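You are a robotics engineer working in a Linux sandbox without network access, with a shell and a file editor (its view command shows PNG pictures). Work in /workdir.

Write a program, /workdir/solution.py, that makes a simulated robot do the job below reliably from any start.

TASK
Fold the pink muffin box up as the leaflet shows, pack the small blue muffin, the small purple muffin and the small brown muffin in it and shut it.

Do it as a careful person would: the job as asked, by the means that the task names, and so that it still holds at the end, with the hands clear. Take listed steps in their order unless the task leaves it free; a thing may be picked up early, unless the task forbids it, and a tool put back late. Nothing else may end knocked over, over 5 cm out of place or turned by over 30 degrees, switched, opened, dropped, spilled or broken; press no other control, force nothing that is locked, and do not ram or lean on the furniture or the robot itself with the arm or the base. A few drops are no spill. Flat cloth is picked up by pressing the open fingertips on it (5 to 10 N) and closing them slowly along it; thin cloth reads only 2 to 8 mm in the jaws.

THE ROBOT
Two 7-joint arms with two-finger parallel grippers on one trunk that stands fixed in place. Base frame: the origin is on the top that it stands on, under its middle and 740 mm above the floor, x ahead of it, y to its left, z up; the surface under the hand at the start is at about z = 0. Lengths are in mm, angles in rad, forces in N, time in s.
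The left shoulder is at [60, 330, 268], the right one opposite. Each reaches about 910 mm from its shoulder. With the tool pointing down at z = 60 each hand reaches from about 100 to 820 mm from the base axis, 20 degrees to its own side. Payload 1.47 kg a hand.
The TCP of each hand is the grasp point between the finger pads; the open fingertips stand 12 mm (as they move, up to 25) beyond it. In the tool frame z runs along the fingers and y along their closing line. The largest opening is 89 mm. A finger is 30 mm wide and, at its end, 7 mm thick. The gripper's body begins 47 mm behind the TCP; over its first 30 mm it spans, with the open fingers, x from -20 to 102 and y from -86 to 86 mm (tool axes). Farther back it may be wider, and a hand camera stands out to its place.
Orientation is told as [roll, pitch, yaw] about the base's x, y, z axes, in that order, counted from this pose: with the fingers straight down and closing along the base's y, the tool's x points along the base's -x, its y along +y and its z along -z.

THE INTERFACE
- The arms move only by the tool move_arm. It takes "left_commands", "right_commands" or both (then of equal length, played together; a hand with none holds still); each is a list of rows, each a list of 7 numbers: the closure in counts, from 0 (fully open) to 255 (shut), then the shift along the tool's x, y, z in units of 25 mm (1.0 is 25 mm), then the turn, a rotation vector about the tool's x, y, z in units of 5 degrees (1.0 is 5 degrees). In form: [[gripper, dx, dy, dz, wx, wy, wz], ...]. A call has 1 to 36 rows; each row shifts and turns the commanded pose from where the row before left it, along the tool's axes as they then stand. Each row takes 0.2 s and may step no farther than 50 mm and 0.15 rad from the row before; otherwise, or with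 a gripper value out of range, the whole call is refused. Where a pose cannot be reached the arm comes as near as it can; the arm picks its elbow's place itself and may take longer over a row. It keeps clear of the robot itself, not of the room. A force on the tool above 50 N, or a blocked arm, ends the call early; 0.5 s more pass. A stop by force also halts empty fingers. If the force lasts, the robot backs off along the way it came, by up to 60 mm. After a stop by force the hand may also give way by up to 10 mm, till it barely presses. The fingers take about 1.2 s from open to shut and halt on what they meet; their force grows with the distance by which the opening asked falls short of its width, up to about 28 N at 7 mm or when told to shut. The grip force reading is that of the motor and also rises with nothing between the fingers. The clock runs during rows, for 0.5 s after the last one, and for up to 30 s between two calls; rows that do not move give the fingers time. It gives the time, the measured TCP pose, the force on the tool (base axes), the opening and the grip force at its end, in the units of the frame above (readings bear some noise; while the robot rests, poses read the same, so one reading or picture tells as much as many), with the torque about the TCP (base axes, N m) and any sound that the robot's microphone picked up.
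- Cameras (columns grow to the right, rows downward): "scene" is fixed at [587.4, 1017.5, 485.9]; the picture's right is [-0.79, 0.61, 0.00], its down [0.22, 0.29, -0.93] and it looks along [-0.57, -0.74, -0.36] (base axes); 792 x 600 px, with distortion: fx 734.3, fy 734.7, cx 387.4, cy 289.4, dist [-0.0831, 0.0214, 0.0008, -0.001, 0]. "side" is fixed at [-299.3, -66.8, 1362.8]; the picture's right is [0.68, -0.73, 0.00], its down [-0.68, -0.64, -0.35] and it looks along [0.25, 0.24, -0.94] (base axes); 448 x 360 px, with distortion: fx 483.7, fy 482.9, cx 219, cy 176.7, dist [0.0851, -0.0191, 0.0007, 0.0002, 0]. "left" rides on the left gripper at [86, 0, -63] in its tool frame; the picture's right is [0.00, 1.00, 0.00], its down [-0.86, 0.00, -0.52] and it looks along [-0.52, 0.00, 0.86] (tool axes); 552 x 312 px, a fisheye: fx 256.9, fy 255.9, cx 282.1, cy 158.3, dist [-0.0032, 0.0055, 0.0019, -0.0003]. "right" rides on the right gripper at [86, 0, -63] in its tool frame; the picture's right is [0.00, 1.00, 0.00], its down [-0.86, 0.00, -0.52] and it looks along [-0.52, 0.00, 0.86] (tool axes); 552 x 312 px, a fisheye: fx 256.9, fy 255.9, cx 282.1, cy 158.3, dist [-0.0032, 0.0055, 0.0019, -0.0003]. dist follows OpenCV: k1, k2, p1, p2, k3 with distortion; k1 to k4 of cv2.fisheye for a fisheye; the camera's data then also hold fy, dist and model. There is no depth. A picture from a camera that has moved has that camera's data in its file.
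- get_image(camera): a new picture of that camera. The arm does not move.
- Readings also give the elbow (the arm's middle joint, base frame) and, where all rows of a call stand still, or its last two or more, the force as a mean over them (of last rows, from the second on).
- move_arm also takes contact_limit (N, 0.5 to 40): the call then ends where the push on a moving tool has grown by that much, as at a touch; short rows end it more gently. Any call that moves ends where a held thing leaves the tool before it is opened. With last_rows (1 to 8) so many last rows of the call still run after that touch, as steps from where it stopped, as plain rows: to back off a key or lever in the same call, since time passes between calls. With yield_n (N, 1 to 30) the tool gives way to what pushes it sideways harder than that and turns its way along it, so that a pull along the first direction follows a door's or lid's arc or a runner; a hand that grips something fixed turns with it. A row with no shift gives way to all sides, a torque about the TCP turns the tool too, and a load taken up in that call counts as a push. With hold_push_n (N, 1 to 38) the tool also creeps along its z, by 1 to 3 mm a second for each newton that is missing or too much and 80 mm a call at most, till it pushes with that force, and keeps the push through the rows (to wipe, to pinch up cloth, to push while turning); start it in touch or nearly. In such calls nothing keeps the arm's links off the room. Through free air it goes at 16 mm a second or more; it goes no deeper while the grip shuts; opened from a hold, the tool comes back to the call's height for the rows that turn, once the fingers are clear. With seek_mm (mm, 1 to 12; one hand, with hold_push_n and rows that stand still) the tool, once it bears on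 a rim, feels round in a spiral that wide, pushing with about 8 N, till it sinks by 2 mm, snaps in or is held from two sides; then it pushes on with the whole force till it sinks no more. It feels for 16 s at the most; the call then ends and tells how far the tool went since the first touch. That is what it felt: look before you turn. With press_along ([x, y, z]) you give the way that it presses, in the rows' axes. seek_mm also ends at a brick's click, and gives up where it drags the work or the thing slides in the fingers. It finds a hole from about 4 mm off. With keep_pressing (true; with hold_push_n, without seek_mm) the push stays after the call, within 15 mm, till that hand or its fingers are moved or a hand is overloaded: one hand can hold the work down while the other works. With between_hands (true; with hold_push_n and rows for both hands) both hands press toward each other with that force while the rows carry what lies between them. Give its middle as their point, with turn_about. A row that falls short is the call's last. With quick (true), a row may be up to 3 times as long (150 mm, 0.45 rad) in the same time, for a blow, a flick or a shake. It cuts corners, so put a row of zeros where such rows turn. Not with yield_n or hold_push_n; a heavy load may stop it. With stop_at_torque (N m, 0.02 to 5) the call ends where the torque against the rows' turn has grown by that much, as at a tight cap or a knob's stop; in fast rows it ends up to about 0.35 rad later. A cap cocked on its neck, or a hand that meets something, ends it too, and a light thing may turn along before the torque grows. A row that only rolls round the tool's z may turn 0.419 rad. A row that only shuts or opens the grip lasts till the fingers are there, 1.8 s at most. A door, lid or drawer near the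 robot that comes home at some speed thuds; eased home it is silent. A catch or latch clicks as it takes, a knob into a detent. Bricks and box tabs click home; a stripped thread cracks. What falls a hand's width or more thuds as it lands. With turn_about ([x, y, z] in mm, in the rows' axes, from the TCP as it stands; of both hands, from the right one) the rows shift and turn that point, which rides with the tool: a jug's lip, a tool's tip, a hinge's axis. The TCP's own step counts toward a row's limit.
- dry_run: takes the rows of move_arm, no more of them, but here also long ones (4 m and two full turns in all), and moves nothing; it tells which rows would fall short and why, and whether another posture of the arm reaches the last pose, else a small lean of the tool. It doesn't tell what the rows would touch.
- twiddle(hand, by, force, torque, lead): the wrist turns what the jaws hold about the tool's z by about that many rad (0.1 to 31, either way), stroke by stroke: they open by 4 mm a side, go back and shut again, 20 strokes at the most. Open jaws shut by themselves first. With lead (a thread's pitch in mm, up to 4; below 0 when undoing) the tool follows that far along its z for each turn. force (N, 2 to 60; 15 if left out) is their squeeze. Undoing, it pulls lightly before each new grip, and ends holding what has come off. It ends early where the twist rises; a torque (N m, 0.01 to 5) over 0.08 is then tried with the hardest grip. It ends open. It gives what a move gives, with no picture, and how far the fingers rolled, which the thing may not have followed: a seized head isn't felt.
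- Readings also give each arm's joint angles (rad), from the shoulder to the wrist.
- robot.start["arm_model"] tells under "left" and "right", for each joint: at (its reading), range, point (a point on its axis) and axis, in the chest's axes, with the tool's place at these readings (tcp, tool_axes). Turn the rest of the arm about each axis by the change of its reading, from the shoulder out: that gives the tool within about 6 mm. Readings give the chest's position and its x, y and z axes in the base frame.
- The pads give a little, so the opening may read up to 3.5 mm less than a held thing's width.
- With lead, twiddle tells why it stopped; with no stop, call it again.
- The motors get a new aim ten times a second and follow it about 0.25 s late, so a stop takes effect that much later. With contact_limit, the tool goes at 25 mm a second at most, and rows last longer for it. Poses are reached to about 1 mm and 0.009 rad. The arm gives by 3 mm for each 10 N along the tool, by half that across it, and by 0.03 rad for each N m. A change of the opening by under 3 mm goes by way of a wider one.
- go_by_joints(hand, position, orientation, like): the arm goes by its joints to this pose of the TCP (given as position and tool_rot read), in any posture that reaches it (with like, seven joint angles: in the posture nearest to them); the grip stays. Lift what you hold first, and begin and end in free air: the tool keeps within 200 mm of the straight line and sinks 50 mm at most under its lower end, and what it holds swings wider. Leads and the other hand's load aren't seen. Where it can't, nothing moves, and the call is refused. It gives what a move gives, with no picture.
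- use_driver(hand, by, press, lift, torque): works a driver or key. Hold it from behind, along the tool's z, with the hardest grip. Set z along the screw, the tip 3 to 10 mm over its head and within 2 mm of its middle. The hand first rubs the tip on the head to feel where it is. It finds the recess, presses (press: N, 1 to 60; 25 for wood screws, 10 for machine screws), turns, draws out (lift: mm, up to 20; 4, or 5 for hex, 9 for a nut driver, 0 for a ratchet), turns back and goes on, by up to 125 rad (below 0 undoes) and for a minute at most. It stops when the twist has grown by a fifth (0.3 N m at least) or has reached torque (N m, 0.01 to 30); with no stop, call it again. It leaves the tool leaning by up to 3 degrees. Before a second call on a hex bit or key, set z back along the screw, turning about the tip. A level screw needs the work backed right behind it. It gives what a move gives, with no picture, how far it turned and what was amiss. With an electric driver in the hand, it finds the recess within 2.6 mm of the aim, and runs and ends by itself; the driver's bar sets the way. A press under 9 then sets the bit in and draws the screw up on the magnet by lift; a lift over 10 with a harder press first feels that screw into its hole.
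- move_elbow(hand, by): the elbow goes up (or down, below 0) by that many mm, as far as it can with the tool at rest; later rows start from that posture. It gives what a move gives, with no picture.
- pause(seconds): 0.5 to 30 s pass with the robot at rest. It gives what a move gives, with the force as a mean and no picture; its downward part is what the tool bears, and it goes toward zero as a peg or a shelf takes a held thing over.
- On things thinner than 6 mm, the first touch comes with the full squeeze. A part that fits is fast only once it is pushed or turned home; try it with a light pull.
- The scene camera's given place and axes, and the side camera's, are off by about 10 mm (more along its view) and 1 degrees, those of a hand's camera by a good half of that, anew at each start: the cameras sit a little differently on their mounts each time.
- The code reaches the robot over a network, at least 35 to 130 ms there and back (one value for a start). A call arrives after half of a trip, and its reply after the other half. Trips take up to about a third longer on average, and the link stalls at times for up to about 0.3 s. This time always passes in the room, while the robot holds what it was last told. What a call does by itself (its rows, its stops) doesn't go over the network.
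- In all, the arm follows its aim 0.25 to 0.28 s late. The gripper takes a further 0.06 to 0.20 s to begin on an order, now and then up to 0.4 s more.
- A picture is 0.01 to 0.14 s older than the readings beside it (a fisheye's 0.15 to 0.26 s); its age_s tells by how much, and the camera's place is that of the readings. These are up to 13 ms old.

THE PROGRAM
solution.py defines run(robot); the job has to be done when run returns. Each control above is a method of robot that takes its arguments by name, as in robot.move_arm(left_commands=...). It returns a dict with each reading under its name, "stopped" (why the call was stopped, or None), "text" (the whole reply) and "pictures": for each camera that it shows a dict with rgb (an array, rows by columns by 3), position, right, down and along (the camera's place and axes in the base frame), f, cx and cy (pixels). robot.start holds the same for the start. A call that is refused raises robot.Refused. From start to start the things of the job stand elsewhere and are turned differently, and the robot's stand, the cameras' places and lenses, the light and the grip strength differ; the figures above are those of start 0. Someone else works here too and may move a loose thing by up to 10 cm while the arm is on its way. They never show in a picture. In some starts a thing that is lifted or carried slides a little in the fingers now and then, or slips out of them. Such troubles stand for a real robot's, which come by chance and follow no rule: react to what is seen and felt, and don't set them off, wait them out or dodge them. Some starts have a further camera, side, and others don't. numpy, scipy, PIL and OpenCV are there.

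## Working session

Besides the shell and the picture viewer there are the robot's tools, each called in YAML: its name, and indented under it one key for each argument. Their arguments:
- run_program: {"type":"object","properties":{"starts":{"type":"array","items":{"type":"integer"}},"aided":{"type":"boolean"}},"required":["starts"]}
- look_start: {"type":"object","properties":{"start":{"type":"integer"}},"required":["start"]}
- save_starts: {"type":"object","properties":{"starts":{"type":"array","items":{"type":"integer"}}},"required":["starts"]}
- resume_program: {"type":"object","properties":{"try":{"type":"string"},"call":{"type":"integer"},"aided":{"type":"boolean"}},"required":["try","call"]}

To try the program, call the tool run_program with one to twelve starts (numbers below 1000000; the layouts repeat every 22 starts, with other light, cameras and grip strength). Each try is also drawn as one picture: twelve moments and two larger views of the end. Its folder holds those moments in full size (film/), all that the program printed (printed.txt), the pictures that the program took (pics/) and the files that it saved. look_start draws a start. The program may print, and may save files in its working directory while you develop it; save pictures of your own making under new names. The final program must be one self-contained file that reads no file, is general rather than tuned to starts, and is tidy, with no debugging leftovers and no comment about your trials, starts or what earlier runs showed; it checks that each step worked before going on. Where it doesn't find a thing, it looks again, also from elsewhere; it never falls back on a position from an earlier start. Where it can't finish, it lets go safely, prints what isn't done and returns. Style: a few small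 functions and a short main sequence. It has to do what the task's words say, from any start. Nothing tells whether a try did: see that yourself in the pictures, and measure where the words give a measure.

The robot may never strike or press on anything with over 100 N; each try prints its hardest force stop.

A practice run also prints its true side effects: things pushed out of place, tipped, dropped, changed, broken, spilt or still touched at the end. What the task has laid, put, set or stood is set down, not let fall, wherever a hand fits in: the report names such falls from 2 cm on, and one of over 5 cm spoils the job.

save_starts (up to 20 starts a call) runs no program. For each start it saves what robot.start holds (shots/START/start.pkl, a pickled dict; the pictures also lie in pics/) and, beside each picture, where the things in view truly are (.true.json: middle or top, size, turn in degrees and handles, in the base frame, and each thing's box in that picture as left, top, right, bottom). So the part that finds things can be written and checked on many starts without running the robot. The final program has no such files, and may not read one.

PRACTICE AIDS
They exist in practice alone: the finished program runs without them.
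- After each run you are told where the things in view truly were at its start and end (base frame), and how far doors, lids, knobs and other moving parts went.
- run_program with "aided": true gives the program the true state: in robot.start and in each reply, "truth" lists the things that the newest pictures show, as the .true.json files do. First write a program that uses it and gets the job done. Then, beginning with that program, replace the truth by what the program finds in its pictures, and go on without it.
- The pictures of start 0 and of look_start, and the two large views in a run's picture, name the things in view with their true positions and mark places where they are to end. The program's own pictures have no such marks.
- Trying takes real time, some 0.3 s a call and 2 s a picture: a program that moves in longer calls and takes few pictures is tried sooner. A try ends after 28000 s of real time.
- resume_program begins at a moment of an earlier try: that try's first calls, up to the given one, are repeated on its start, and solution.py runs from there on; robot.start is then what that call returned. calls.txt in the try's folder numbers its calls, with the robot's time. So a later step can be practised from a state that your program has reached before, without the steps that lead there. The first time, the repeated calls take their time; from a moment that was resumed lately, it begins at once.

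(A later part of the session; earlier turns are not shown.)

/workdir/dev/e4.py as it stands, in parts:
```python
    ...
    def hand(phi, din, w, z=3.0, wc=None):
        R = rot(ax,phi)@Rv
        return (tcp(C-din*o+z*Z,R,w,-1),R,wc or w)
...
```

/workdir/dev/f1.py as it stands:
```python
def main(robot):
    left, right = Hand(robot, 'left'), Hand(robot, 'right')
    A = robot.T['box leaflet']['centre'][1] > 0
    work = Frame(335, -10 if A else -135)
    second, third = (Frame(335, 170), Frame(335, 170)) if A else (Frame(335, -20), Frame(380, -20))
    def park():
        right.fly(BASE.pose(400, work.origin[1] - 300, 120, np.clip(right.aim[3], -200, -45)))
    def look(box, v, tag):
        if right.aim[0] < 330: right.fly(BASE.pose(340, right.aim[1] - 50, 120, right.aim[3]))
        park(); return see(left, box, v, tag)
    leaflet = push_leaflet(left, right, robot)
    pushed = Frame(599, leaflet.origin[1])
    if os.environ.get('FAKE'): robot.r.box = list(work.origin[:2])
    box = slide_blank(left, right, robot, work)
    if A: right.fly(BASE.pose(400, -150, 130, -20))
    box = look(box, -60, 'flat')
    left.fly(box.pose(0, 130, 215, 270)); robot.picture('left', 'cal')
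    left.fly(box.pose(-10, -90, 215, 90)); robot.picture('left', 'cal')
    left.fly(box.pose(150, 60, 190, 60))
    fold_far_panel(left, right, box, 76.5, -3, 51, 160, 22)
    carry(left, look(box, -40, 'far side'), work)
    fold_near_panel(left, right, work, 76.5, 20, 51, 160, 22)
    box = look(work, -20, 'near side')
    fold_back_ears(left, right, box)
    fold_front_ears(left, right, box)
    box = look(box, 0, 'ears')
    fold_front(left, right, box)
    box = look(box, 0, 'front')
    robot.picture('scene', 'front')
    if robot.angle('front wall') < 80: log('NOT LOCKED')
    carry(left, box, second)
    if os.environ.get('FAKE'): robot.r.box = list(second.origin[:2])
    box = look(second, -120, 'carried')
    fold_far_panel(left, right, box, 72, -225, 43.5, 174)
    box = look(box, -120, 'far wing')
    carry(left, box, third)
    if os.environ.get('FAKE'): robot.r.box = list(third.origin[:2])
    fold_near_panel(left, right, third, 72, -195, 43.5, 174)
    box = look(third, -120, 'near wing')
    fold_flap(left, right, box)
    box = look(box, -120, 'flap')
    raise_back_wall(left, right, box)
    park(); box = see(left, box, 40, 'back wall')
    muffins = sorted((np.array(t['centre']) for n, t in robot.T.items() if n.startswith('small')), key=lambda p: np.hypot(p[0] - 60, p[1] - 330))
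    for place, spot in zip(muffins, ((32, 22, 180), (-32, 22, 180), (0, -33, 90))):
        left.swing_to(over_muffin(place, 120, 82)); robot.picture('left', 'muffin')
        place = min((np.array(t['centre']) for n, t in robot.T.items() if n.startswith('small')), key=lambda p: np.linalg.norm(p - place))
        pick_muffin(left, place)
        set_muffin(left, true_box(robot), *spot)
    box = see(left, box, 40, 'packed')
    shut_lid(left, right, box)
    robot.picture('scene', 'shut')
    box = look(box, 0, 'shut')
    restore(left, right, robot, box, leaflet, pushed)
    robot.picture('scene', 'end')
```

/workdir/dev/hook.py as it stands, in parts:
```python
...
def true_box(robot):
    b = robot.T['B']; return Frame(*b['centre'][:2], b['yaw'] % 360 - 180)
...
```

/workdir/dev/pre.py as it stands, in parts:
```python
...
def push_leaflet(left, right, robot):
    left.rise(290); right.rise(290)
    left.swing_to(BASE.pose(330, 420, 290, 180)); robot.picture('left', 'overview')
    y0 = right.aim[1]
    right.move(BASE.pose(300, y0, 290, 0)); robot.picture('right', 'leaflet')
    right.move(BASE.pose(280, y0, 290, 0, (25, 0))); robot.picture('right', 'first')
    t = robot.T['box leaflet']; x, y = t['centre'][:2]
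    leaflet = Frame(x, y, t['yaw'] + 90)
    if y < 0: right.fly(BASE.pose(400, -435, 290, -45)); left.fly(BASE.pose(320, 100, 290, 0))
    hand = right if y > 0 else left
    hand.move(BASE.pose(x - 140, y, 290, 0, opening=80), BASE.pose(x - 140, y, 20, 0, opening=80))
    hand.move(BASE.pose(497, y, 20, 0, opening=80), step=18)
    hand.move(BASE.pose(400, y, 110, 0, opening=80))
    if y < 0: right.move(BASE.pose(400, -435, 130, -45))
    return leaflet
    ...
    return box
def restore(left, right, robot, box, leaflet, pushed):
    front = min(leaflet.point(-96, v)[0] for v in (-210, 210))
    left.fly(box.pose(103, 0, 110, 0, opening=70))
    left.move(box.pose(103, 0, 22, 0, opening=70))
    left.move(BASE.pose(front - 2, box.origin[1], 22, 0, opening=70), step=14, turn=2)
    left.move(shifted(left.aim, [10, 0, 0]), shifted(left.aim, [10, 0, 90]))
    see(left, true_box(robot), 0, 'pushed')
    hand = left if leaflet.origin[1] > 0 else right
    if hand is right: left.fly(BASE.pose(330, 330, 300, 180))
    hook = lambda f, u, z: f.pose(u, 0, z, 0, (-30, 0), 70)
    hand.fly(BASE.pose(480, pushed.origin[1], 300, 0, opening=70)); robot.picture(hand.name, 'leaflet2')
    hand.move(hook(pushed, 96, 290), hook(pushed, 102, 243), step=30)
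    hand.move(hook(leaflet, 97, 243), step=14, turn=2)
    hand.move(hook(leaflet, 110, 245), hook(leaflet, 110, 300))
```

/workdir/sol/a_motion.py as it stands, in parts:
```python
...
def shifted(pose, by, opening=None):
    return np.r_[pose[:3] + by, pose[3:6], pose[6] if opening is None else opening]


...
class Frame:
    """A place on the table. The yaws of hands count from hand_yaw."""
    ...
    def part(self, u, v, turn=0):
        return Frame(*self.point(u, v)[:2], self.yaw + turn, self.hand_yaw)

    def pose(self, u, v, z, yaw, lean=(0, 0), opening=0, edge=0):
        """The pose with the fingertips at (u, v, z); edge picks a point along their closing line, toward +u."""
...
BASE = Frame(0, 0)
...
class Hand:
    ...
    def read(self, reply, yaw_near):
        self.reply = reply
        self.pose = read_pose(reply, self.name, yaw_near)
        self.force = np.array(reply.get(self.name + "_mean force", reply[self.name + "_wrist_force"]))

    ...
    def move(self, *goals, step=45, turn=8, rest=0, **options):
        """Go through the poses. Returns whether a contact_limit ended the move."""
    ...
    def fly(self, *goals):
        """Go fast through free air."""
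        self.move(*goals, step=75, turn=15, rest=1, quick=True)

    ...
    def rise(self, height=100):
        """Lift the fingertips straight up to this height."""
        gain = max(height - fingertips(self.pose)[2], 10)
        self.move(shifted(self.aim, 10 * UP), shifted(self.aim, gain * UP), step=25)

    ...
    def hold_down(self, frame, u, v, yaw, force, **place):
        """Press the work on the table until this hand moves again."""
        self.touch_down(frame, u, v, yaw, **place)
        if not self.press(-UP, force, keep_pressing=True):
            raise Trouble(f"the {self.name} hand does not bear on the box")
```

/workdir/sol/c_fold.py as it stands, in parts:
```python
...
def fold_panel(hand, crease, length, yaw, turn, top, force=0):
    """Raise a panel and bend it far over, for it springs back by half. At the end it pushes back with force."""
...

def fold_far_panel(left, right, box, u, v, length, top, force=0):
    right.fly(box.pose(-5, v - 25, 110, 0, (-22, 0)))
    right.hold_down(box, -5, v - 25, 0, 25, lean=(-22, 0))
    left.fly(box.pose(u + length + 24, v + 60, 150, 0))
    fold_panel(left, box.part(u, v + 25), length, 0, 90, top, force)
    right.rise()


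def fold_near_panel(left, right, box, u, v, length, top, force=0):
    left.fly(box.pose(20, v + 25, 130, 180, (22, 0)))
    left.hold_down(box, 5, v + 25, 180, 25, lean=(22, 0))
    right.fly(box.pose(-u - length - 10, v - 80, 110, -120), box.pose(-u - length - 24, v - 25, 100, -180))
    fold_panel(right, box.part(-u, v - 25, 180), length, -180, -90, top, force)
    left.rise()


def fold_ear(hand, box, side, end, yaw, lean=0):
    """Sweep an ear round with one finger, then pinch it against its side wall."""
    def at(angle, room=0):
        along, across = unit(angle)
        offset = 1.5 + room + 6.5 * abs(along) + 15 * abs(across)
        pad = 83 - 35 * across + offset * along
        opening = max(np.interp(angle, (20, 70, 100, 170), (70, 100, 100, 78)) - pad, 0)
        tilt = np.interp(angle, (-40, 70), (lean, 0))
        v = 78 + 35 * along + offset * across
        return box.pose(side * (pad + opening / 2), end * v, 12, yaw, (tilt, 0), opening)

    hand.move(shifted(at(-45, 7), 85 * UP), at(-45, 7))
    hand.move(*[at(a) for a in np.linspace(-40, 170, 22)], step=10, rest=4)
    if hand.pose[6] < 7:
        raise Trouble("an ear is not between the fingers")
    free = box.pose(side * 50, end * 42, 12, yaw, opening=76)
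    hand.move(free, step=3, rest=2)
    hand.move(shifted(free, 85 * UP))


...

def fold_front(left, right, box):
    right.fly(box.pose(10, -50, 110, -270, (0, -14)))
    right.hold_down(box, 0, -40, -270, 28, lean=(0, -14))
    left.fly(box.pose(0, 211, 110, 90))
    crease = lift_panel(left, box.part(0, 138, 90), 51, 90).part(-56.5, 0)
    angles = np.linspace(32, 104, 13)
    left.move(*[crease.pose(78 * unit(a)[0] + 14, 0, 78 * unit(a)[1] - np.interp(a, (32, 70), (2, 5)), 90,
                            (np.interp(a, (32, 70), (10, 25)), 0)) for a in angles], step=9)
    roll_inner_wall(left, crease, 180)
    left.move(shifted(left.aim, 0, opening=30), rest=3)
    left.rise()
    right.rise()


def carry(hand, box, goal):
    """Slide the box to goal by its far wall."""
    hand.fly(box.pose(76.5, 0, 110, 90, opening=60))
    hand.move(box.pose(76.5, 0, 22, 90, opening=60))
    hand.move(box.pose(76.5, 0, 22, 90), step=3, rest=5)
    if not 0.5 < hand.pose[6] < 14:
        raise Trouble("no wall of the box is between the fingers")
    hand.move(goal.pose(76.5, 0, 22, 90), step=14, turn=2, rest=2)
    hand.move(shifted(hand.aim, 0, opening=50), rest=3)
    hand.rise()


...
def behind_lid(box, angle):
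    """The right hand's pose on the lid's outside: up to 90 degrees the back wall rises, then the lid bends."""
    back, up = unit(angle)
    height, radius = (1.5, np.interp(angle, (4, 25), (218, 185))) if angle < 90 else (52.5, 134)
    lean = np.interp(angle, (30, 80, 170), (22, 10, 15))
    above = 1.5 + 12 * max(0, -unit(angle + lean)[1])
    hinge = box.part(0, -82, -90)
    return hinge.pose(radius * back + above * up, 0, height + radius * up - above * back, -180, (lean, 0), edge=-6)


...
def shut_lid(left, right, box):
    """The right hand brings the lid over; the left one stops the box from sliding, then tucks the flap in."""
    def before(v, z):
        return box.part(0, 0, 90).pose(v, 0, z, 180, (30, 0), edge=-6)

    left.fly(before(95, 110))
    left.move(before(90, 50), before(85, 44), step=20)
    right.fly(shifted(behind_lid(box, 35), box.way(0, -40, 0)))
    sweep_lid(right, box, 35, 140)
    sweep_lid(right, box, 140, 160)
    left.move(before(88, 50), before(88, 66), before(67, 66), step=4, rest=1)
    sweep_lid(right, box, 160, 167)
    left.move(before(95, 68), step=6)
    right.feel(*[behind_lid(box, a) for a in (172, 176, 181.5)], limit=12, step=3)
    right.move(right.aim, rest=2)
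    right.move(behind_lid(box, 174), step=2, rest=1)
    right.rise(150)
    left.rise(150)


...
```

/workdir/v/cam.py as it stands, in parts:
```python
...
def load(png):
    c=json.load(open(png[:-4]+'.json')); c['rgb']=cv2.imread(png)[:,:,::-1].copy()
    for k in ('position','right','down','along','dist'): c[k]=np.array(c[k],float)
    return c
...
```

```bash
cd /workdir; cat dev/fake.py; cat dev/lg; cat dev/rr; cat v/cam.py; nproc; free -g; (python3 dev/fake.py 0; python3 dev/fake.py 3) 2>&1 | cut -c1-200 | tail -120
```

```text
"""kinematic stand-in: python3 dev/fake.py cx cy [rec.pkl to take the start from]"""
import sys, os, pickle, runpy, numpy as np
os.environ['FAKE']='1'; os.makedirs('/tmp/fake', exist_ok=True); os.chdir('/tmp/fake')
S = runpy.run_path('/workdir/solution.py'); globals().update({k: S[k] for k in ('Rot','rpy2R','R2rpy','Arm','HANDS','cloud','log','tool_axes')})
def RD(a,b,c): return tool_axes([0,0,0,c,0,0])
class Fake:
    Refused = RuntimeError
    def __init__(s):
        st = pickle.load(open('/workdir/shots/0/start.pkl', 'rb')); s.A = {h: Arm(h, st['arm_model'][h]) for h in HANDS}
        import json,glob
        st = pickle.load(open('/workdir/shots/%s/start.pkl' % sys.argv[1], 'rb')); T = {}
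        for j in glob.glob('/workdir/shots/%s/pics/*.true.json' % sys.argv[1]):
            x = json.load(open(j))
            for t in (x if isinstance(x, list) else x['things']): T[t['name']] = t
        s.things = [t for n, t in T.items() if n.startswith('small') or 'leaflet' in n]; s.box = T['pink muffin box']['centre'][:2]; s.B = T['box leaflet']['centre'][1] < 0
        s.P = {h: (np.array(st[h + '_position']), rpy2R(st[h + '_tool_rot'])) for h in HANDS}
        if len(sys.argv) > 3:
            f = open(sys.argv[3], 'rb')
            try:
                while 1: r = pickle.load(f)[1]; s.P = {h: (np.array(r[h + '_position']), rpy2R(r[h + '_tool_rot'])) for h in HANDS} if 'left_position' in r else s.P
            except EOFError: pass
        s.q = {h: np.array(st[h + '_joint angles']) for h in HANDS}; s.w = {h: 0 for h in HANDS}; s.t = 0
        s.start = s.reply(); s.start['pictures'] = {}; s.start['arm_model'] = st['arm_model']
    def reply(s, F=0):
        r = dict(stopped=None, text='', clock=s.t, pictures={}, truth=[dict(name='pink muffin box', centre=[*s.box, 2], yaw=180, tilt=0)] + s.things)
        for h in HANDS:
            r.update({h + '_position': s.P[h][0].copy(), h + '_tool_rot': R2rpy(s.P[h][1]), h + '_wrist_force': np.array([0, 0, max(F * 0.45, 1.6)]), h + '_grip_width': 52 if abs(s.w[h] - 46) < 0.01 else max(s.w[h], 7.5), h + '_joint angles': s.q[h].copy(), h + '_elbow': s.A[h].fk(s.q[h])[2][3], h + '_moment': np.zeros(3), h+'_grip_force': 0})
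        return r
    def move_arm(s, left_commands=None, right_commands=None, **kw):
        for h, rows in zip(HANDS, (left_commands, right_commands)):
            if not rows: continue
            assert len(rows) <= 36; worst = {}
            for r in rows:
                p, R = s.P[h]; d = np.array(r[1:4]) * 25; w = np.radians(np.array(r[4:]) * 5)
                assert np.linalg.norm(d) <= 50 * (1 + 2 * ('quick' in kw)) and (np.linalg.norm(w) <= 0.15 * (1 + 2 * ('quick' in kw)) or np.linalg.norm(w[:2]) < 1e-6), r
                if 'contact_limit' in kw and ((R @ d)[2] < -1 and (p + R @ [0, 0, S['tip_reach'](s.w[h])])[2] < 1 or (R @ d)[2] < -1 and r is rows[-1] or abs((R @ d)[2]) < 1 and r is rows[min(6, len(rows) - 1)]):
                    r = s.reply(); r['stopped'] = 'stopped in row 1: the force on the tool changed by as much as was asked'; return r
                s.P[h] = (p + R @ d, R @ Rot.from_rotvec(w).as_matrix()); s.w[h] = 88.9 * (1 - r[0] / 255)
                A = s.A[h]; q = s.q[h] = A.ik(s.q[h], *s.P[h], q0=s.q[h] * [1, 1, 0, 1, 1, 1, 1], k=0.05, it=20)
                C = cloud(*s.P[h], s.w[h], A.fk(q)[2]); H = C[:-32]; W = C[:-24]
                P, X = A.fk(q)[2:]; K = P[4] + X[4] * ((P[3] - P[4]) @ X[4])
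                m = np.degrees(np.minimum(q - A.rng[:, 0], A.rng[:, 1] - q))
                for k, v in (('joint%d' % (m.argmin() + 1), m.min() - (15 if m.argmin() != 3 else 4)), ('column', (np.hypot(*(W[:, :2] - A.pt[0][:2]).T) - W[:, 3]).min() - 85), ('pole', (np.hypot(*W[:, :2].T) - W[:, 3]).min() - 75), ('wall', K[1] + 352 + 300 * s.B), ('far', 3 - np.linalg.norm(A.fk(q)[0] - s.P[h][0]))):
                    if v < worst.get(k, 0): worst[k] = round(v)
            if 'press_along' in kw:
                p, R = s.P[h]; s.P[h] = (p + R @ np.array(kw['press_along']) * kw['hold_push_n'] * 0.2, R) if 0 else (p, R)
            if worst: log('  WARN', h, worst)
        s.t += 0.5 + 0.2 * len(left_commands or right_commands)
        return s.reply(kw.get('hold_push_n', 0))
    def go_by_joints(s, hand, position, orientation, like):
        s.P[hand] = (np.array(position), rpy2R(orientation)); s.q[hand] = np.array(like); return s.reply()
    def get_image(s, camera=0): return s.reply()
    def pause(s, seconds): return s.reply()
S['Hand'].press = lambda *a, **k: True
f = Fake(); S['run'](f); print('time', round(f.t))
L = open('log.txt').read().split('\n')
for i, l in enumerate(L):
    if 'WARN' in l or 'GAP' in l or 'TROUBLE' in l: print(l[:110], '>>', next((x for x in L[i:] if x.startswith('#')), '')[:40])
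#!/bin/bash
cd /workdir; d=$(ls -d runs/* | tail -1); echo $d; tail -n ${1:-200} $d/log.txt
#!/usr/bin/env python3
import sys,pickle,numpy as np
np.set_printoptions(precision=1,suppress=True)
f=open(f'/workdir/runs/{sys.argv[1]}/rec.pkl','rb'); a,b=map(int,sys.argv[2:4])
try:
    while 1:
        n,r=pickle.load(f)
        if a<=n<=b and 'left_position' in r:
            print(n,r['clock'],*[f"{h[0].upper()}{np.array(r[h+'_position'])} F{np.array(r.get(h+'_mean force',r[h+'_wrist_force']))} w{r[h+'_grip_width']}" for h in ('left','right')])
except EOFError: pass
import json, cv2, numpy as np
def load(png):
    c=json.load(open(png[:-4]+'.json')); c['rgb']=cv2.imread(png)[:,:,::-1].copy()
    for k in ('position','right','down','along','dist'): c[k]=np.array(c[k],float)
    return c
def project(c,P):
    P=np.asarray(P,float)-c['position']
    x,y,z=P@c['right'],P@c['down'],P@c['along']
    d=c['dist']
    if c['model']=='fisheye':
        r=np.hypot(x,y)+1e-9; t=np.arctan2(r,z); td=t*(1+d[0]*t**2+d[1]*t**4+d[2]*t**6+d[3]*t**8)
        u,v=x/r*td,y/r*td
    else:
        z=np.maximum(z,1e-6);a,b=x/z,y/z;r2=np.minimum(a*a+b*b,2);k=1+d[0]*r2+d[1]*r2**2+d[4]*r2**3
        u=a*k+2*d[2]*a*b+d[3]*(r2+2*a*a);v=b*k+d[2]*(r2+2*b*b)+2*d[3]*a*b
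    return np.stack([c['f']*u+c['cx'],c['fy']*v+c['cy']],-1)
def plane(c,o,ex,ey,w,h,s):
    X,Y=np.meshgrid(np.arange(int(w*s))/s,np.arange(int(h*s))/s)
    P=np.array(o)+X[...,None]*np.array(ex)+Y[...,None]*np.array(ey)
    uv=project(c,P).astype(np.float32)
    return cv2.remap(c['rgb'],uv[...,0],uv[...,1],cv2.INTER_CUBIC)[:,:,::-1].copy()
2
               total        used        free      shared  buff/cache   available
Mem:               3           0           3           0           0           3
Swap:              0           0           0
time 472
  WARN right {'wall': -2} >> #43 park R[ 400. -310. 119.5] w8 |
  GAP 2 [352.3  19.7 224.4   0. ] [354.   20.3 223.9   0. ] row 2 >> #71 look R[340. -65. 119.5] w8 |
  GAP 5 [354.7 -16.  206.2   0. ] [355.  -16.2 211.6   0. ] row 0 >> #72 park R[ 400. -310. 119.5] w8 |
  WARN right {'wall': -13} >> #72 park R[ 400. -310. 119.5] w8 |
  WARN right {'wall': -6} >> #101 park R[ 400. -310. 119.5] w8 |
  GAP 8 [394.  -61.  286.6   0. ] [391.  -68.3 287.9   0. ] row 4 >> #104 fold_front R[345. -59.9 109.5] w8 |
  GAP 16 [394.  -61.  286.6   0. ] [381.  -58.3 277.8   0. ] row 0 >> #105 touch_down R[335. -49.9 9.9] w8 |
  WARN right {'wall': -8} >> #129 park R[ 400. -310. 119.5] w8 |
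  GAP 18 [340.5 -44.   92.1   0. ] [327.3 -43.6  79.4   0. ] row 18 >> #149 swing L[465.6 -30. 0. ] w8 row 1: T
  GAP 17 [343.6 -45.  109.5   0. ] [340.9 -62.  109.8   0. ] row 18 >> #152 swing L[468.7 -31. 5.2] w8 row 1: T
  GAP 19 [348.4 -45.  115.5   0. ] [340.9 -62.  109.8   0. ] row 8 >> #153 swing L[455. -31. 26.7] w8 F[0 0 4]
  GAP 20 [344.9 -44.9 126.4   0. ] [335.3 -62.  123.7   0. ] row 0 >> #154 lift_panel L[438.2 -30.6 31.3] w8 |
  WARN right {'wall': -3} >> #162 park R[ 400. -310. 119.5] w8 |
  GAP 18 [342.7 -36.4  79.4   0. ] [329.5 -36.   92.1   0. ] row 18 >> #178 swing R[204.4 -50. 0. ] w8 row 1: T
  GAP 17 [329.1 -18.  109.8   0. ] [328.1 -34.8 108.6   0. ] row 18 >> #181 swing R[203.1 -48.8 4.2] w8 row 1: 
  GAP 18 [329.1 -18.  109.8   0. ] [323.4 -34.8 114.6   0. ] row 8 >> #182 swing R[216.8 -48.8 25.8] w8 F[0 0 
  GAP 19 [334.7 -18.  123.7   0. ] [327.3 -35.  125.6   0. ] row 0 >> #183 lift_panel R[234.7 -49.3 30.7] w8 |
  GAP 2 [352.3 -15.3 224.4   0. ] [354.  -14.7 223.9   0. ] row 2 >> #190 look R[ 340. -100. 119.5] w8 |
  GAP 4 [375.5 -59.7 215.1   0. ] [374.  -60.  211.6   0. ] row 0 >> #191 park R[ 400. -310. 119.5] w8 |
  WARN right {'wall': -18} >> #191 park R[ 400. -310. 119.5] w8 |
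  WARN right {'wall': -41} >> #224 raise_back_wall R[ 335. -135. 12.5]
  WARN left {'joint4': -1} >> #234 pick_muffin L[121. 497. 16.] w82 |
  WARN left {'joint4': 0} >> #235 pick_muffin L[121.1 497.1 16.9] w52
  WARN left {'joint4': -1} >> #244 pick_muffin L[206. 473. 16.] w82 |
  WARN left {'joint4': -1} >> #245 pick_muffin L[206.1 473. 16.9] w52 
  WARN left {'joint4': -1} >> #254 pick_muffin L[ 42. 537. 16.] w82 |
  WARN left {'joint4': -1} >> #255 pick_muffin L[ 42. 537.1 16.9] w52 
  WARN left {'joint4': 0} >> #256 pick_muffin L[ 42. 537.1 101.9] w52
  GAP 10 [325.  250.3 181.    0. ] [325.  245.6 190.2   0. ] row 12 >> #269 shut_lid L[335. 241.9 62.6] w8 |
  GAP 1 [335.  230.3 161.8   0. ] [335.  229.2 161.4   0. ] row 2 >> #270 sweep_lid R[335. 212.5 82.5] w8 |
  GAP 4 [309.  247.4 164.7   0. ] [309.  243.3 165.2   0. ] row 0 >> #271 shut_lid L[335. 270. 64.6] w8 |
  GAP 14 [325.  258.3 163.8   0. ] [325.  244.5 160.    0. ] row 4 >> #272 shut_lid R[335. 216.2 54.8] w8 row 
  GAP 17 [325.  258.3 163.8   0. ] [325.  242.3 158.5   0. ] row 0 >> #273 shut_lid R[335. 216.2 54.8] w8 |
  GAP 14 [325.  258.3 163.8   0. ] [325.  244.8 158.7   0. ] row 6 >> #274 shut_lid R[335. 215.3 67.9] w8 |
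  GAP 13 [335.  258.3 163.8   0. ] [335.  245.9 160.7   0. ] row 0 >> #275 rise R[335. 215.3 150. ] w8 |
  GAP 11 [335.  261.8 237.9   0. ] [335.  252.2 242.8   0. ] row 4 >> #276 rise L[335. 270. 150.] w8 |
  WARN right {'wall': -8} >> #278 park R[ 400. -310. 119.5] w8 |
time 471
  WARN right {'column': -8} >> #57 fold_near_panel R[ 183.5 -140. 99.5]
  WARN right {'joint4': -1} >> #58 lift_panel R[ 183.5 -140. 3.5] w8 |
  WARN right {'joint4': -1} >> #59 lift_panel R[ 184.5 -140. 0.5] w8 |
  WARN right {'joint4': -1} >> #60 lift_panel R[ 185.5 -140. 0. ] w8 |
  WARN right {'joint4': 0} >> #63 come_back R[ 184.3 -139. 4.1] w8 |
  WARN right {'joint4': 0} >> #66 lift_panel R[ 228.3 -139.4 35.9] w8 
  WARN right {'joint4': -2} >> #67 fold_panel R[ 184.6 -139.9 37.8] w8 
  WARN right {'joint4': -2} >> #68 fold_panel R[ 188.5 -140. 30.1] w8 |
  WARN right {'joint4': -4} >> #69 fold_panel R[ 286.2 -144.1 10.6] w8 
  WARN right {'joint4': -3} >> #70 fold_panel R[ 213.4 -140. 34.7] w8 |
  GAP 2 [ 352.3 -105.3  224.4    0. ] [ 354.  -104.7  223.9    0. ] row 2 >> #73 look R[ 340. -190. 119.5] w8 |
  GAP 5 [ 354.7 -141.   206.2    0. ] [ 355.  -141.2  211.6    0. ] row 0 >> #74 park R[ 400. -435. 119.5] w8 |
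  WARN right {'joint4': -3} >> #82 fold_ear R[ 262.7 -180.4 12. ] w11 |
  GAP 8 [ 394.  -186.   286.6    0. ] [ 391.  -193.3  287.9    0. ] row 4 >> #106 fold_front R[ 345. -184.9 109.5] w8
  GAP 16 [ 394.  -186.   286.6    0. ] [ 381.  -183.3  277.8    0. ] row 0 >> #107 touch_down R[ 335. -174.9 9.9] w8 |
  WARN right {'column': -26, 'joint4': -5} >> #144 fold_far_panel R[ 330.2 -270. 109.6
  WARN right {'joint4': -9, 'column': -26} >> #145 touch_down R[ 330.2 -270. 11.8] w8 
  GAP 18 [ 340.5 -234.    92.1    0. ] [ 327.3 -233.6   79.4    0. ] row 18 >> #151 swing L[ 465.6 -220. 0. ] w8 row 1:
  GAP 17 [ 343.4 -235.3  110.4    0. ] [ 340.9 -252.   109.8    0. ] row 18 >> #154 swing L[ 468.5 -221.3 6.1] w8 row 1
  GAP 19 [ 348.2 -235.3  116.4    0. ] [ 340.9 -252.   109.8    0. ] row 8 >> #155 swing L[ 454.7 -221.3 27.6] w8 F[0 
  GAP 20 [ 344.6 -235.1  127.2    0. ] [ 335.3 -252.   123.7    0. ] row 0 >> #156 lift_panel L[ 437.8 -220.8 31.9] w8
  WARN right {'joint4': -9, 'column': -27} >> #162 rise R[ 330.2 -270. 100. ] w8 |
  WARN right {'joint7': -17} >> #163 look R[ 340. -320. 119.5] w8 |
  WARN right {'joint7': -9} >> #164 park R[ 400. -435. 119.5] w8 |
  WARN right {'column': -10} >> #176 fold_near_panel R[ 240.5 -240. 99.5
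  WARN right {'column': -9, 'joint4': -5} >> #177 lift_panel R[ 240.5 -240. 3.5] w8 |
  WARN right {'joint4': -5, 'column': -8} >> #178 lift_panel R[ 241.5 -240. 0.5] w8 |
  WARN right {'joint4': -5, 'column': -7} >> #179 lift_panel R[ 242.5 -240. 0. ] w8 |
  GAP 18 [ 387.7 -226.4   79.4    0. ] [ 374.5 -226.    92.1    0. ] row 18 >> #180 swing R[ 249.4 -240. 0. ] w8 row 1:
  WARN right {'joint4': -4, 'column': -1} >> #181 swing R[ 260.4 -240. 27.7] w8 F[0 0
  WARN right {'joint4': -5, 'column': -9} >> #182 come_back R[ 241.7 -239.5 4.1] w8 |
  GAP 18 [ 374.1 -208.   109.8    0. ] [ 373.7 -225.5  108.5    0. ] row 18 >> #183 swing R[ 248.6 -239.5 4.1] w8 row 1
  GAP 19 [ 374.1 -208.   109.8    0. ] [ 368.9 -225.5  114.5    0. ] row 8 >> #184 swing R[ 262.3 -239.5 25.7] w8 F[0 
  WARN right {'joint4': -4, 'column': -1} >> #184 swing R[ 262.3 -239.5 25.7] w8 F[0 
  GAP 19 [ 379.7 -208.   123.7    0. ] [ 372.9 -225.5  125.5    0. ] row 0 >> #185 lift_panel R[ 280.5 -239.7 30.6] w8
  WARN right {'joint4': -6, 'column': -14} >> #185 lift_panel R[ 280.5 -239.7 30.6] w8
  WARN right {'joint4': -9, 'column': -28} >> #186 fold_panel R[ 242.2 -240. 32.2] w8 
  WARN right {'joint4': -9, 'column': -28} >> #187 fold_panel R[ 246.2 -240. 25.6] w8 
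  WARN right {'joint4': -12, 'column': -40} >> #188 fold_panel R[ 334.1 -240. 7.2] w8 |
  WARN right {'joint4': -12, 'column': -43} >> #189 fold_panel R[ 266.1 -240. 27.7] w8 
  WARN right {'joint4': -4, 'column': -15} >> #190 fold_panel R[ 267.1 -240. 109.5] w8
  WARN left {'joint4': -1} >> #236 pick_muffin L[ 98. 196. 16.] w82 |
  WARN left {'joint4': -1} >> #246 pick_muffin L[187. 193. 16.] w82 |
  WARN left {'joint4': 0} >> #247 pick_muffin L[187.1 192.9 16.9] w52
  GAP 10 [390.   60.3 181.    0. ] [390.   55.6 190.2   0. ] row 12 >> #271 shut_lid L[380. 51.9 62.6] w8 |
  GAP 1 [380.   40.3 161.8   0. ] [380.   39.2 161.4   0. ] row 2 >> #272 sweep_lid R[380. 22.5 82.5] w8 |
  GAP 4 [354.   57.4 164.7   0. ] [354.   53.3 165.2   0. ] row 0 >> #273 shut_lid L[380. 80. 64.6] w8 |
  GAP 14 [390.   68.3 163.8   0. ] [390.   54.5 160.    0. ] row 4 >> #274 shut_lid R[380. 26.2 54.8] w8 row 1
  GAP 17 [390.   68.3 163.8   0. ] [390.   52.3 158.5   0. ] row 0 >> #275 shut_lid R[380. 26.2 54.8] w8 |
  GAP 14 [390.   68.3 163.8   0. ] [390.   54.8 158.7   0. ] row 6 >> #276 shut_lid R[380. 25.3 67.9] w8 |
  GAP 13 [380.   68.3 163.8   0. ] [380.   55.9 160.7   0. ] row 0 >> #277 rise R[380. 25.3 150. ] w8 |
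  GAP 11 [380.   71.8 237.9   0. ] [380.   62.2 242.8   0. ] row 4 >> #278 rise L[380. 80. 150.] w8 |
  WARN right {'joint7': 0} >> #292 restore R[ 701. -176. 243.] w70 |
```

View /workdir/start0/pics/000_scene.png

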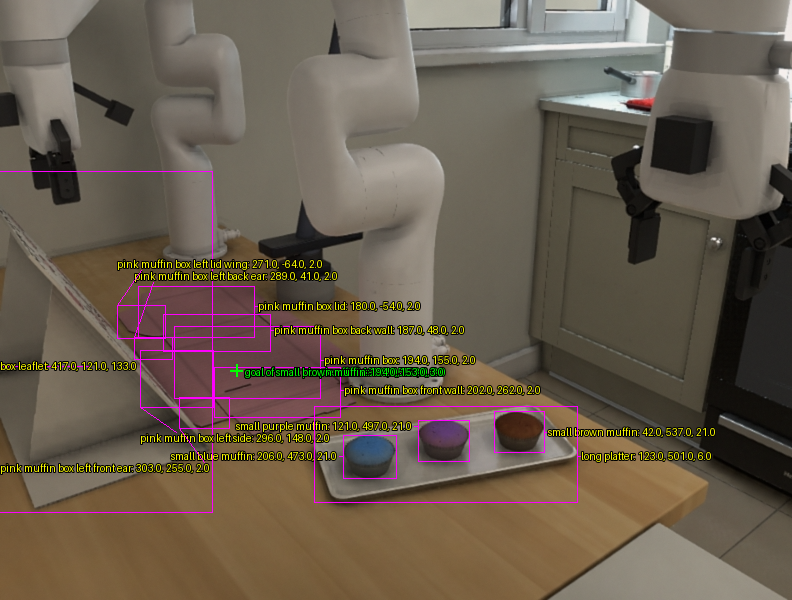

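```bash
cd /workdir; ls runs | tail -8; ls runs/047 runs/047/* | head -40; python3 - <<'E'
import json,glob
for n in range(20):
    T={}
    for j in glob.glob('/workdir/shots/%d/pics/*.true.json'%n):
        x=json.load(open(j))
        for t in (x if isinstance(x,list) else x['things']): T[t['name']]=t
    b=T['pink muffin box']; l=T.get('box leaflet'); p=[t for k,t in T.items() if 'platter' in k]
    print(n,'box',[round(v) for v in b['centre'][:2]],round(b['yaw']%360-180),'leaf',l and [round(v) for v in l['centre'][:2]],l and round(l['yaw']),'plat',p and ([round(v) for v in p[0]['centre'][:2]],round(p[0]['yaw'])),[[round(v) for v in t['centre'][:2]] for k,t in sorted(T.items()) if k.startswith('small')], [k for k in T if not k.startswith(('pink muffin','small','box leaf')) and 'platter' not in k])
E
```

```text
044_start0
045_start0
045_start3
045_start6
046_start0
046_start3
047_start0
047_start3
0 box [194, 155] -4 leaf [417, 121] -92 plat ([123, 501], 69) [[206, 473], [42, 537], [121, 497]] ['folded blue t-shirt', 'folded navy t-shirt']
1 box [126, 154] -14 leaf [396, 110] -89 plat ([264, 517], -147) [[213, 589], [309, 441], [268, 519]] ['folded blue t-shirt', 'folded navy t-shirt']
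2 box [125, 153] -12 leaf [403, 149] -101 plat ([194, 547], -128) [[122, 599], [260, 489], [196, 550]] ['folded blue t-shirt', 'folded navy t-shirt']
3 box [74, -149] -6 leaf [336, -176] -89 plat ([186, 189], -97) [[98, 196], [273, 174], [187, 193]] []
4 box [162, 118] 12 leaf [425, 66] -89 plat ([169, 534], 129) [[234, 593], [98, 481], [171, 531]] ['folded blue t-shirt', 'folded navy t-shirt']
5 box [133, -162] -2 leaf [411, -202] -91 plat ([156, 136], -83) [[69, 122], [244, 142], [156, 140]] ['folded blue t-shirt']
6 box [152, 137] 16 leaf [423, 119] -77 plat ([190, 516], -107) [[105, 538], [273, 487], [191, 520]] ['folded blue t-shirt', 'folded navy t-shirt']
7 box [161, -194] 0 leaf [403, -168] -93 plat ([287, 183], 115) [[365, 224], [205, 150], [289, 179]] []
8 box [130, -174] 1 leaf [419, -168] -85 plat ([274, 206], -71) [[192, 174], [359, 231], [273, 210]] []
9 box [138, 141] -6 leaf [416, 230] -96 plat ([139, 553], -101) [[52, 567], [224, 533], [139, 557]] ['folded blue t-shirt', 'folded navy t-shirt']
10 box [123, 125] 0 leaf [384, 133] -92 plat ([150, 529], 47) [[216, 472], [88, 593], [147, 526]] ['folded blue t-shirt']
11 box [169, 107] 6 leaf [428, 69] -81 plat ([158, 544], 82) [[245, 535], [71, 560], [157, 540]] ['folded blue t-shirt', 'folded navy t-shirt']
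12 box [170, -159] -11 leaf [418, -223] -100 plat ([282, 156], 108) [[365, 186], [197, 133], [284, 152]] []
13 box [144, 139] -8 leaf [384, 42] -89 plat ([149, 516], -70) [[68, 481], [233, 542], [148, 519]] ['folded blue t-shirt', 'folded navy t-shirt']
14 box [159, 117] -9 leaf [430, 196] -90 plat ([133, 553], -61) [[58, 506], [212, 592], [131, 556]] ['folded blue t-shirt', 'folded navy t-shirt']
15 box [144, -157] -3 leaf [408, -190] -91 plat [] [[239, 170], [289, 339], [256, 257]] ['folded blue t-shirt', 'folded navy t-shirt']
16 box [122, -170] -14 leaf [388, -192] -85 plat ([209, 219], 5) [[221, 132], [206, 307], [205, 219]] ['folded blue t-shirt']
17 box [132, 124] -6 leaf [386, 157] -89 plat ([171, 512], 94) [[258, 522], [83, 509], [171, 508]] ['folded blue t-shirt']
18 box [134, 132] -5 leaf [385, 162] -89 plat ([192, 525], -103) [[105, 541], [277, 502], [193, 529]] ['folded blue t-shirt', 'folded navy t-shirt']
19 box [150, 98] -3 leaf [418, 137] -85 plat ([183, 553], 126) [[252, 609], [110, 505], [185, 550]] ['folded blue t-shirt', 'folded navy t-shirt']ls: cannot access 'runs/047': No such file or directory
ls: cannot access 'runs/047/*': No such file or directory
```

```bash
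cd /workdir; ls runs/047_start0; python3 - <<'E'
import re
s=open('sol/c_fold.py').read()
a=s.index('def fold_far_panel'); b=s.index('def fold_ear(')
s=s[:a]+'''def fold_beside(left, right, box, side, u, v, length, top, force=0):
    """Fold a panel at the box's far (1) or near (-1) side: the left hand holds, the right one folds."""
    yaw, lean = 90 * (1 - side), (-22 * side, 0)
    left.fly(box.pose(-15 * side, v + 25, 130, yaw, lean))
    left.hold_down(box, -5 * side, v + 25, yaw, 25, lean=lean)
    right.fly(box.pose(side * (u + length + 10), v - 80, 110, -90 + 45 * side),
              box.pose(side * (u + length + 24), v - 25, 100, -yaw))
    fold_panel(right, box.part(side * u, v - 25, yaw), length, -yaw, -90, top, force)
    left.rise()
    left.fly(shifted(left.aim, box.way(0, 130, 60)))


'''+s[b:]
s=s.replace('''    hand.fly(box.pose(76.5, 0, 110, 90, opening=60))
    hand.move(box.pose(76.5, 0, 22, 90, opening=60))''','''    hand.fly(box.pose(78, 0, 110, 90, opening=50))
    hand.move(box.pose(78, 0, 22, 90, opening=50))''').replace('hand.move(shifted(hand.aim, 0, opening=50), rest=3)','hand.move(shifted(hand.aim, 0, opening=30), rest=3)')
s=s.replace('''def fold_front(left, right, box):
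''','''def fold_front(left, right, box):
    left.fly(box.pose(0, 211, 110, 90))
''').replace('''lean=(0, -14))
    left.fly(box.pose(0, 211, 110, 90))
''','''lean=(0, -14))
''')
s=s.replace('''    left.rise()
    right.rise()


def carry''','''    left.rise()
    left.fly(shifted(left.aim, box.way(0, 90, 60)))
    right.rise()


def carry''')
s=s.replace('else (52.5, 134)','else (52.5, np.interp(angle, (110, 150), (134, 112)))').replace('(30, 80, 170), (22, 10, 15)','(30, 80, 170), (20, 10, 20)')
s=s.replace('''    right.rise(150)
    left.rise(150)''','''    left.move(before(130, 150))
    right.rise(150)''')
open('sol/c_fold.py','w').write(s)
s=open('dev/pre.py').read()
s=s.replace('BASE.pose(497, y, 20','BASE.pose(502, y, 20')
s=s.replace('''def restore(left, right, robot, box, leaflet, pushed):''','''def restore(left, right, robot, box, leaflet, pushed, home):''')
s=s.replace('''    left.fly(box.pose(103, 0, 110, 0, opening=70))
    left.move(box.pose(103, 0, 22, 0, opening=70))
    left.move(BASE.pose(front - 2, box.origin[1], 22, 0, opening=70), step=14, turn=2)
''','''    left.fly(box.pose(99, 0, 110, 0, opening=70))
    left.move(box.pose(99, 0, 26, 0, opening=70))
    way = box.origin[0] + 99 - front
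    left.move(BASE.pose(front + 5, box.origin[1] + np.clip(home - box.origin[1], -0.35 * way, 0.35 * way), 26, 0, opening=70), step=14, turn=2)
''')
open('dev/pre.py','w').write(s)
s=open('dev/f1.py').read()
s=s.replace("(Frame(335, 170), Frame(335, 170)) if A else (Frame(335, -20), Frame(380, -20))","(Frame(335, 220), Frame(335, 220)) if A else (Frame(335, -5), Frame(398, -5)); home = true_box(robot).origin[1]")
s=s.replace("work.origin[1] - 300, 120, np.clip(right.aim[3], -200, -45)","work.origin[1] - (265 if A else 300), 120, np.clip(right.aim[3], -200, -45)")
s=s.replace("Frame(599,","Frame(604,")
s=s.replace("    left.fly(box.pose(150, 60, 190, 60))\n    fold_far_panel(left, right, box, 76.5, -3, 51, 160, 22)","    fold_beside(left, right, box, 1, 76.5, 20, 51, 160, 22)")
s=s.replace("fold_near_panel(left, right, work, 76.5,","fold_beside(left, right, work, -1, 76.5,")
s=s.replace("fold_far_panel(left, right, box, 72, -225,","fold_beside(left, right, box, 1, 72, -190,")
s=s.replace("    carry(left, box, third)\n","    if not A: carry(left, box, third)\n    else: third = box\n").replace("fold_near_panel(left, right, third, 72, -195,","fold_beside(left, right, third, -1, 72, -185,")
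s=s.replace("leaflet, pushed)","leaflet, pushed, home)")
open('dev/f1.py','w').write(s)
E
dev/mk f1; (python3 dev/fake.py 0; python3 dev/fake.py 3) 2>&1 | cut -c1-170 | tail -120
```

```text
calls.txt
film
film.png
log.txt
pics
printed.txt
rec.pkl
solution.py
time 465
  WARN right {'wall': -10} >> #72 park R[ 400. -275. 119.5] w8 |
  WARN right {'wall': -1} >> #130 park R[ 400. -275. 119.5] w8 |
  GAP 18 [327.3  18.6  79.4   0. ] [340.5  19.   92.1   0. ] row 18 >> #150 swing R[465.6 5. 0. ] w8 row 1: TOU
  GAP 17 [340.9  37.  109.8   0. ] [343.7  20.  109.4   0. ] row 18 >> #153 swing R[468.7 6. 5.1] w8 row 1: TOU
  GAP 19 [340.9  37.  109.8   0. ] [348.4  20.  115.4   0. ] row 8 >> #154 swing R[455. 6. 26.6] w8 F[0 0 4] |
  GAP 20 [335.3  37.  123.7   0. ] [344.9  19.9 126.4   0. ] row 0 >> #155 lift_panel R[438.2 5.6 31.2] w8 |
  GAP 18 [342.7  23.6  79.4   0. ] [329.5  24.   92.1   0. ] row 18 >> #173 swing R[204.4 10. 0. ] w8 row 1: TO
  GAP 17 [329.1  42.  109.8   0. ] [328.1  25.3 108.8   0. ] row 18 >> #176 swing R[203. 11.3 4.4] w8 row 1: TO
  GAP 18 [329.1  42.  109.8   0. ] [323.3  25.3 114.8   0. ] row 8 >> #177 swing R[216.8 11.3 26. ] w8 F[0 0 4
  GAP 19 [334.7  42.  123.7   0. ] [327.2  25.1 125.8   0. ] row 0 >> #178 lift_panel R[234.6 10.8 30.8] w8 |
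  WARN right {'wall': -5} >> #187 park R[ 400. -275. 119.5] w8 |
  WARN right {'wall': -6} >> #220 raise_back_wall R[335. -85. 12.7] w
  WARN left {'joint4': -1} >> #230 pick_muffin L[121. 497. 16.] w82 |
  WARN left {'joint4': 0} >> #231 pick_muffin L[121.1 497.1 16.9] w52
  WARN left {'joint4': -1} >> #240 pick_muffin L[206. 473. 16.] w82 |
  WARN left {'joint4': -1} >> #241 pick_muffin L[206.1 473. 16.9] w52 
  WARN left {'joint4': -1} >> #250 pick_muffin L[ 42. 537. 16.] w82 |
  WARN left {'joint4': -1} >> #251 pick_muffin L[ 42. 537.1 16.9] w52 
  WARN left {'joint4': 0} >> #252 pick_muffin L[ 42. 537.1 101.9] w52
  GAP 16 [335.  280.3 161.8   0. ] [335.  264.8 163.    0. ] row 2 >> #266 sweep_lid R[335. 241. 78.] w8 |
  WARN right {'wall': 0} >> #274 park R[ 400. -275. 119.5] w8 |
  WARN left {'joint7': -3} >> #277 restore L[434. 220. 110.] w70 |
  WARN left {'joint7': -4} >> #278 restore L[434. 220. 26.] w70 |
  WARN left {'joint7': -2} >> #279 restore L[318.7 177.9 26. ] w70 |
time 474
  WARN right {'column': -11} >> #56 fold_beside R[ 183.5 -140. 99.5] w8 
  WARN right {'joint4': -1} >> #57 lift_panel R[ 183.5 -140. 3.5] w8 |
  WARN right {'joint4': -1} >> #58 lift_panel R[ 184.5 -140. 0.5] w8 |
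  WARN right {'joint4': -1} >> #59 lift_panel R[ 185.5 -140. 0. ] w8 |
  WARN right {'joint4': 0} >> #62 come_back R[ 184.3 -139. 4.1] w8 |
  WARN right {'joint4': 0} >> #65 lift_panel R[ 228.3 -139.4 35.9] w8 
  WARN right {'joint4': -2} >> #66 fold_panel R[ 184.6 -139.9 37.8] w8 
  WARN right {'joint4': -2} >> #67 fold_panel R[ 188.5 -140. 30.1] w8 |
  WARN right {'joint4': -4} >> #68 fold_panel R[ 286.2 -144.1 10.6] w8 
  WARN right {'joint4': -3} >> #69 fold_panel R[ 213.4 -140. 34.7] w8 |
  WARN right {'joint4': -3} >> #82 fold_ear R[ 262.7 -180.4 12. ] w11 |
  WARN right {'joint7': -5} >> #148 fold_beside R[ 474.5 -220. 99.5] w8
  WARN right {'joint7': -5} >> #149 lift_panel R[ 474.5 -220. 3.5] w8 |
  WARN right {'joint7': -5} >> #150 lift_panel R[ 473.5 -220. 0.5] w8 |
  WARN right {'joint7': -5} >> #151 lift_panel R[ 472.5 -220. 0. ] w8 |
  GAP 18 [ 327.3 -206.4   79.4    0. ] [ 340.5 -206.    92.1    0. ] row 18 >> #152 swing R[ 465.6 -220. 0. ] w8 row 1:
  WARN right {'joint7': -5} >> #153 swing R[ 454.6 -220. 27.7] w8 F[0 0
  WARN right {'joint7': -5} >> #154 come_back R[ 475.9 -219.6 4.5] w8 |
  GAP 18 [ 340.9 -188.   109.8    0. ] [ 343.9 -205.6  108.9    0. ] row 18 >> #155 swing R[ 468.9 -219.6 4.5] w8 row 1
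  GAP 20 [ 340.9 -188.   109.8    0. ] [ 348.6 -205.6  114.9    0. ] row 8 >> #156 swing R[ 455.2 -219.6 26.1] w8 F[0 
  WARN right {'joint7': -5} >> #156 swing R[ 455.2 -219.6 26.1] w8 F[0 
  WARN right {'joint7': -8} >> #157 lift_panel R[ 438.5 -219.8 30.9] w8
  WARN right {'joint7': -8} >> #158 fold_panel R[ 475.4 -220. 32.2] w8 
  WARN right {'joint4': 0} >> #178 lift_panel R[ 258.5 -215. 3.5] w8 |
  GAP 18 [ 405.7 -201.4   79.4    0. ] [ 392.5 -201.    92.1    0. ] row 18 >> #181 swing R[ 267.4 -215. 0. ] w8 row 1:
  WARN right {'joint4': 0} >> #183 come_back R[ 259.6 -214.4 4.1] w8 |
  GAP 17 [ 392.1 -183.   109.8    0. ] [ 391.6 -200.4  108.5    0. ] row 18 >> #184 swing R[ 266.6 -214.4 4.1] w8 row 1
  GAP 19 [ 392.1 -183.   109.8    0. ] [ 386.9 -200.4  114.5    0. ] row 8 >> #185 swing R[ 280.3 -214.4 25.7] w8 F[0 
  GAP 19 [ 397.7 -183.   123.7    0. ] [ 390.8 -200.5  125.5    0. ] row 0 >> #186 lift_panel R[ 298.5 -214.6 30.6] w8
  WARN right {'joint4': -1} >> #186 lift_panel R[ 298.5 -214.6 30.6] w8
  WARN right {'joint4': -3} >> #187 fold_panel R[ 260.2 -215. 32.2] w8 
  WARN right {'joint4': -3} >> #188 fold_panel R[ 264.2 -215. 25.6] w8 
  WARN right {'joint4': -6, 'column': -10} >> #189 fold_panel R[ 352. -215. 7.2] w8 |
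  WARN right {'joint4': -6, 'column': -10} >> #190 fold_panel R[ 284.1 -215. 27.7] w8 
  WARN left {'joint4': -1} >> #238 pick_muffin L[ 98. 196. 16.] w82 |
  WARN left {'joint4': -1} >> #248 pick_muffin L[187. 193. 16.] w82 |
  WARN left {'joint4': 0} >> #249 pick_muffin L[187.1 192.9 16.9] w52
  GAP 16 [398.   55.3 161.8   0. ] [398.   39.8 163.    0. ] row 2 >> #274 sweep_lid R[398. 16. 78.] w8 |
  WARN right {'joint7': 0} >> #294 restore R[ 706. -176. 243.] w70 |
```

```bash
cd /workdir; grep -il click runs/*/log.txt runs/*/printed.txt | head; grep -i -B8 -A4 click runs/*/log.txt | cut -c1-220 | head -70
```

```text
(no output)
```

```bash
cd /workdir; grep -E "IW[0-9]" runs/*/log.txt | cut -c1-200 | awk -F: '{print $1}' | uniq -c; for r in $(grep -lE "WT[6-9][0-9]" runs/*/log.txt); do echo $r; grep -E "WT|IW" $r | cut -c1-170 | tail -12; done | tail -90
```

```text
      8 runs/047_start0/log.txt
```

```bash
cd /workdir; ls runs | tr '\n' ' '; ls runs/030* ; grep -il click runs/*/* 2>/dev/null | head -20; tail -22 runs/047_start0/log.txt | cut -c1-200
```

```text
002_start0 003_start0 004_start0 005_start0 006_start0 007_start0 008_start0 009_start0 010_start0 011_start0 012_start0 013_start0 014_start0 015_start0 016_start0 017_start0 018_start0 019_start0 020_start0 021_start0 022_start0 023_start0 024_start0 025_start0 026_start0 027_start0 028_start0 029_start0 030_start0 031_start0 032_start0 033_start0 033_start3 034_start0 035_start0 035_start3 035_start6 036_start0 036_start3 037_start0 038_start0 039_start0 039_start3 040_start0 040_start3 041_start3 042_start0 042_start3 043_start0 043_start3 044_start0 045_start0 045_start3 045_start6 046_start0 046_start3 047_start0 047_start3 calls.txt
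film
film.png
log.txt
pics
printed.txt
rec.pkl
solution.py
runs/033_start0/solution.py
runs/033_start3/solution.py
runs/034_start0/solution.py
runs/035_start0/solution.py
runs/035_start3/solution.py
runs/035_start6/solution.py
runs/036_start0/solution.py
runs/036_start3/solution.py
runs/037_start0/solution.py
runs/038_start0/solution.py
runs/039_start0/solution.py
runs/039_start3/solution.py
runs/040_start0/solution.py
runs/040_start3/solution.py
runs/041_start3/solution.py
runs/042_start0/solution.py
runs/042_start3/solution.py
runs/043_start0/solution.py
runs/043_start3/solution.py
runs/044_start0/solution.py
#118 lift_panel L[330.1 203.9 1.2] w0 |
#119 lift_panel L[330.6 202.2 0.7] w0 |
#120 swing L[330.8 197.2 0.4] w0 row 8: TOUCH |
#121 swing L[331.7 196.8 1.2] w0 F[-1 10 0] |
#122 swing L[332.3 182.8 35.1] w0 F[-4 10 5] | B(340,-8 y2.0) IW25 WT17
#123 lift_panel L[330.2 200. 3.1] w0 | IW7 WT2
#124 swing L[330.8 194.9 1.9] w0 row 7: TOUCH |
#125 swing L[331.1 194.7 2.3] w0 F[0 5 1] |
#126 swing L[331.4 184.7 28.1] w0 F[-2 6 2] | IW23 WT15
#127 lift_panel L[333.2 158.4 36. ] w0 F[1 2 1] | FW12 IW40 WT18
#128 lift_panel L[330.7 203.4 39.3] w0 | FW0 IW16 WT5
#129 fold_over L[329.8 193.1 15.8] w0 |
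#130 fold_over L[335.7 100.4 12.6] w0 |
#131 fold_over L[332. 176.3 34.2] w0 |
#132 fold_over L[331.8 175.9 109.6] w0 |
#133 lift_panel L[330.4 160.2 4.1] w0 | IW2 WT0
#134 lift_panel L[332.2 158.9 2.9] w0 F[0 0 2] | IW0
#135 lift_panel L[332.2 157.8 2.8] w0 F[0 1 4] |
#136 swing L[332.9 156.2 2.8] w0 F[-1 -2 3] row 3: TOUCH |
#137 swing L[334.4 151.3 4.2] w0 | IW2
TROUBLE a panel's edge was not felt where it was seen
#138 run pic scene |
```

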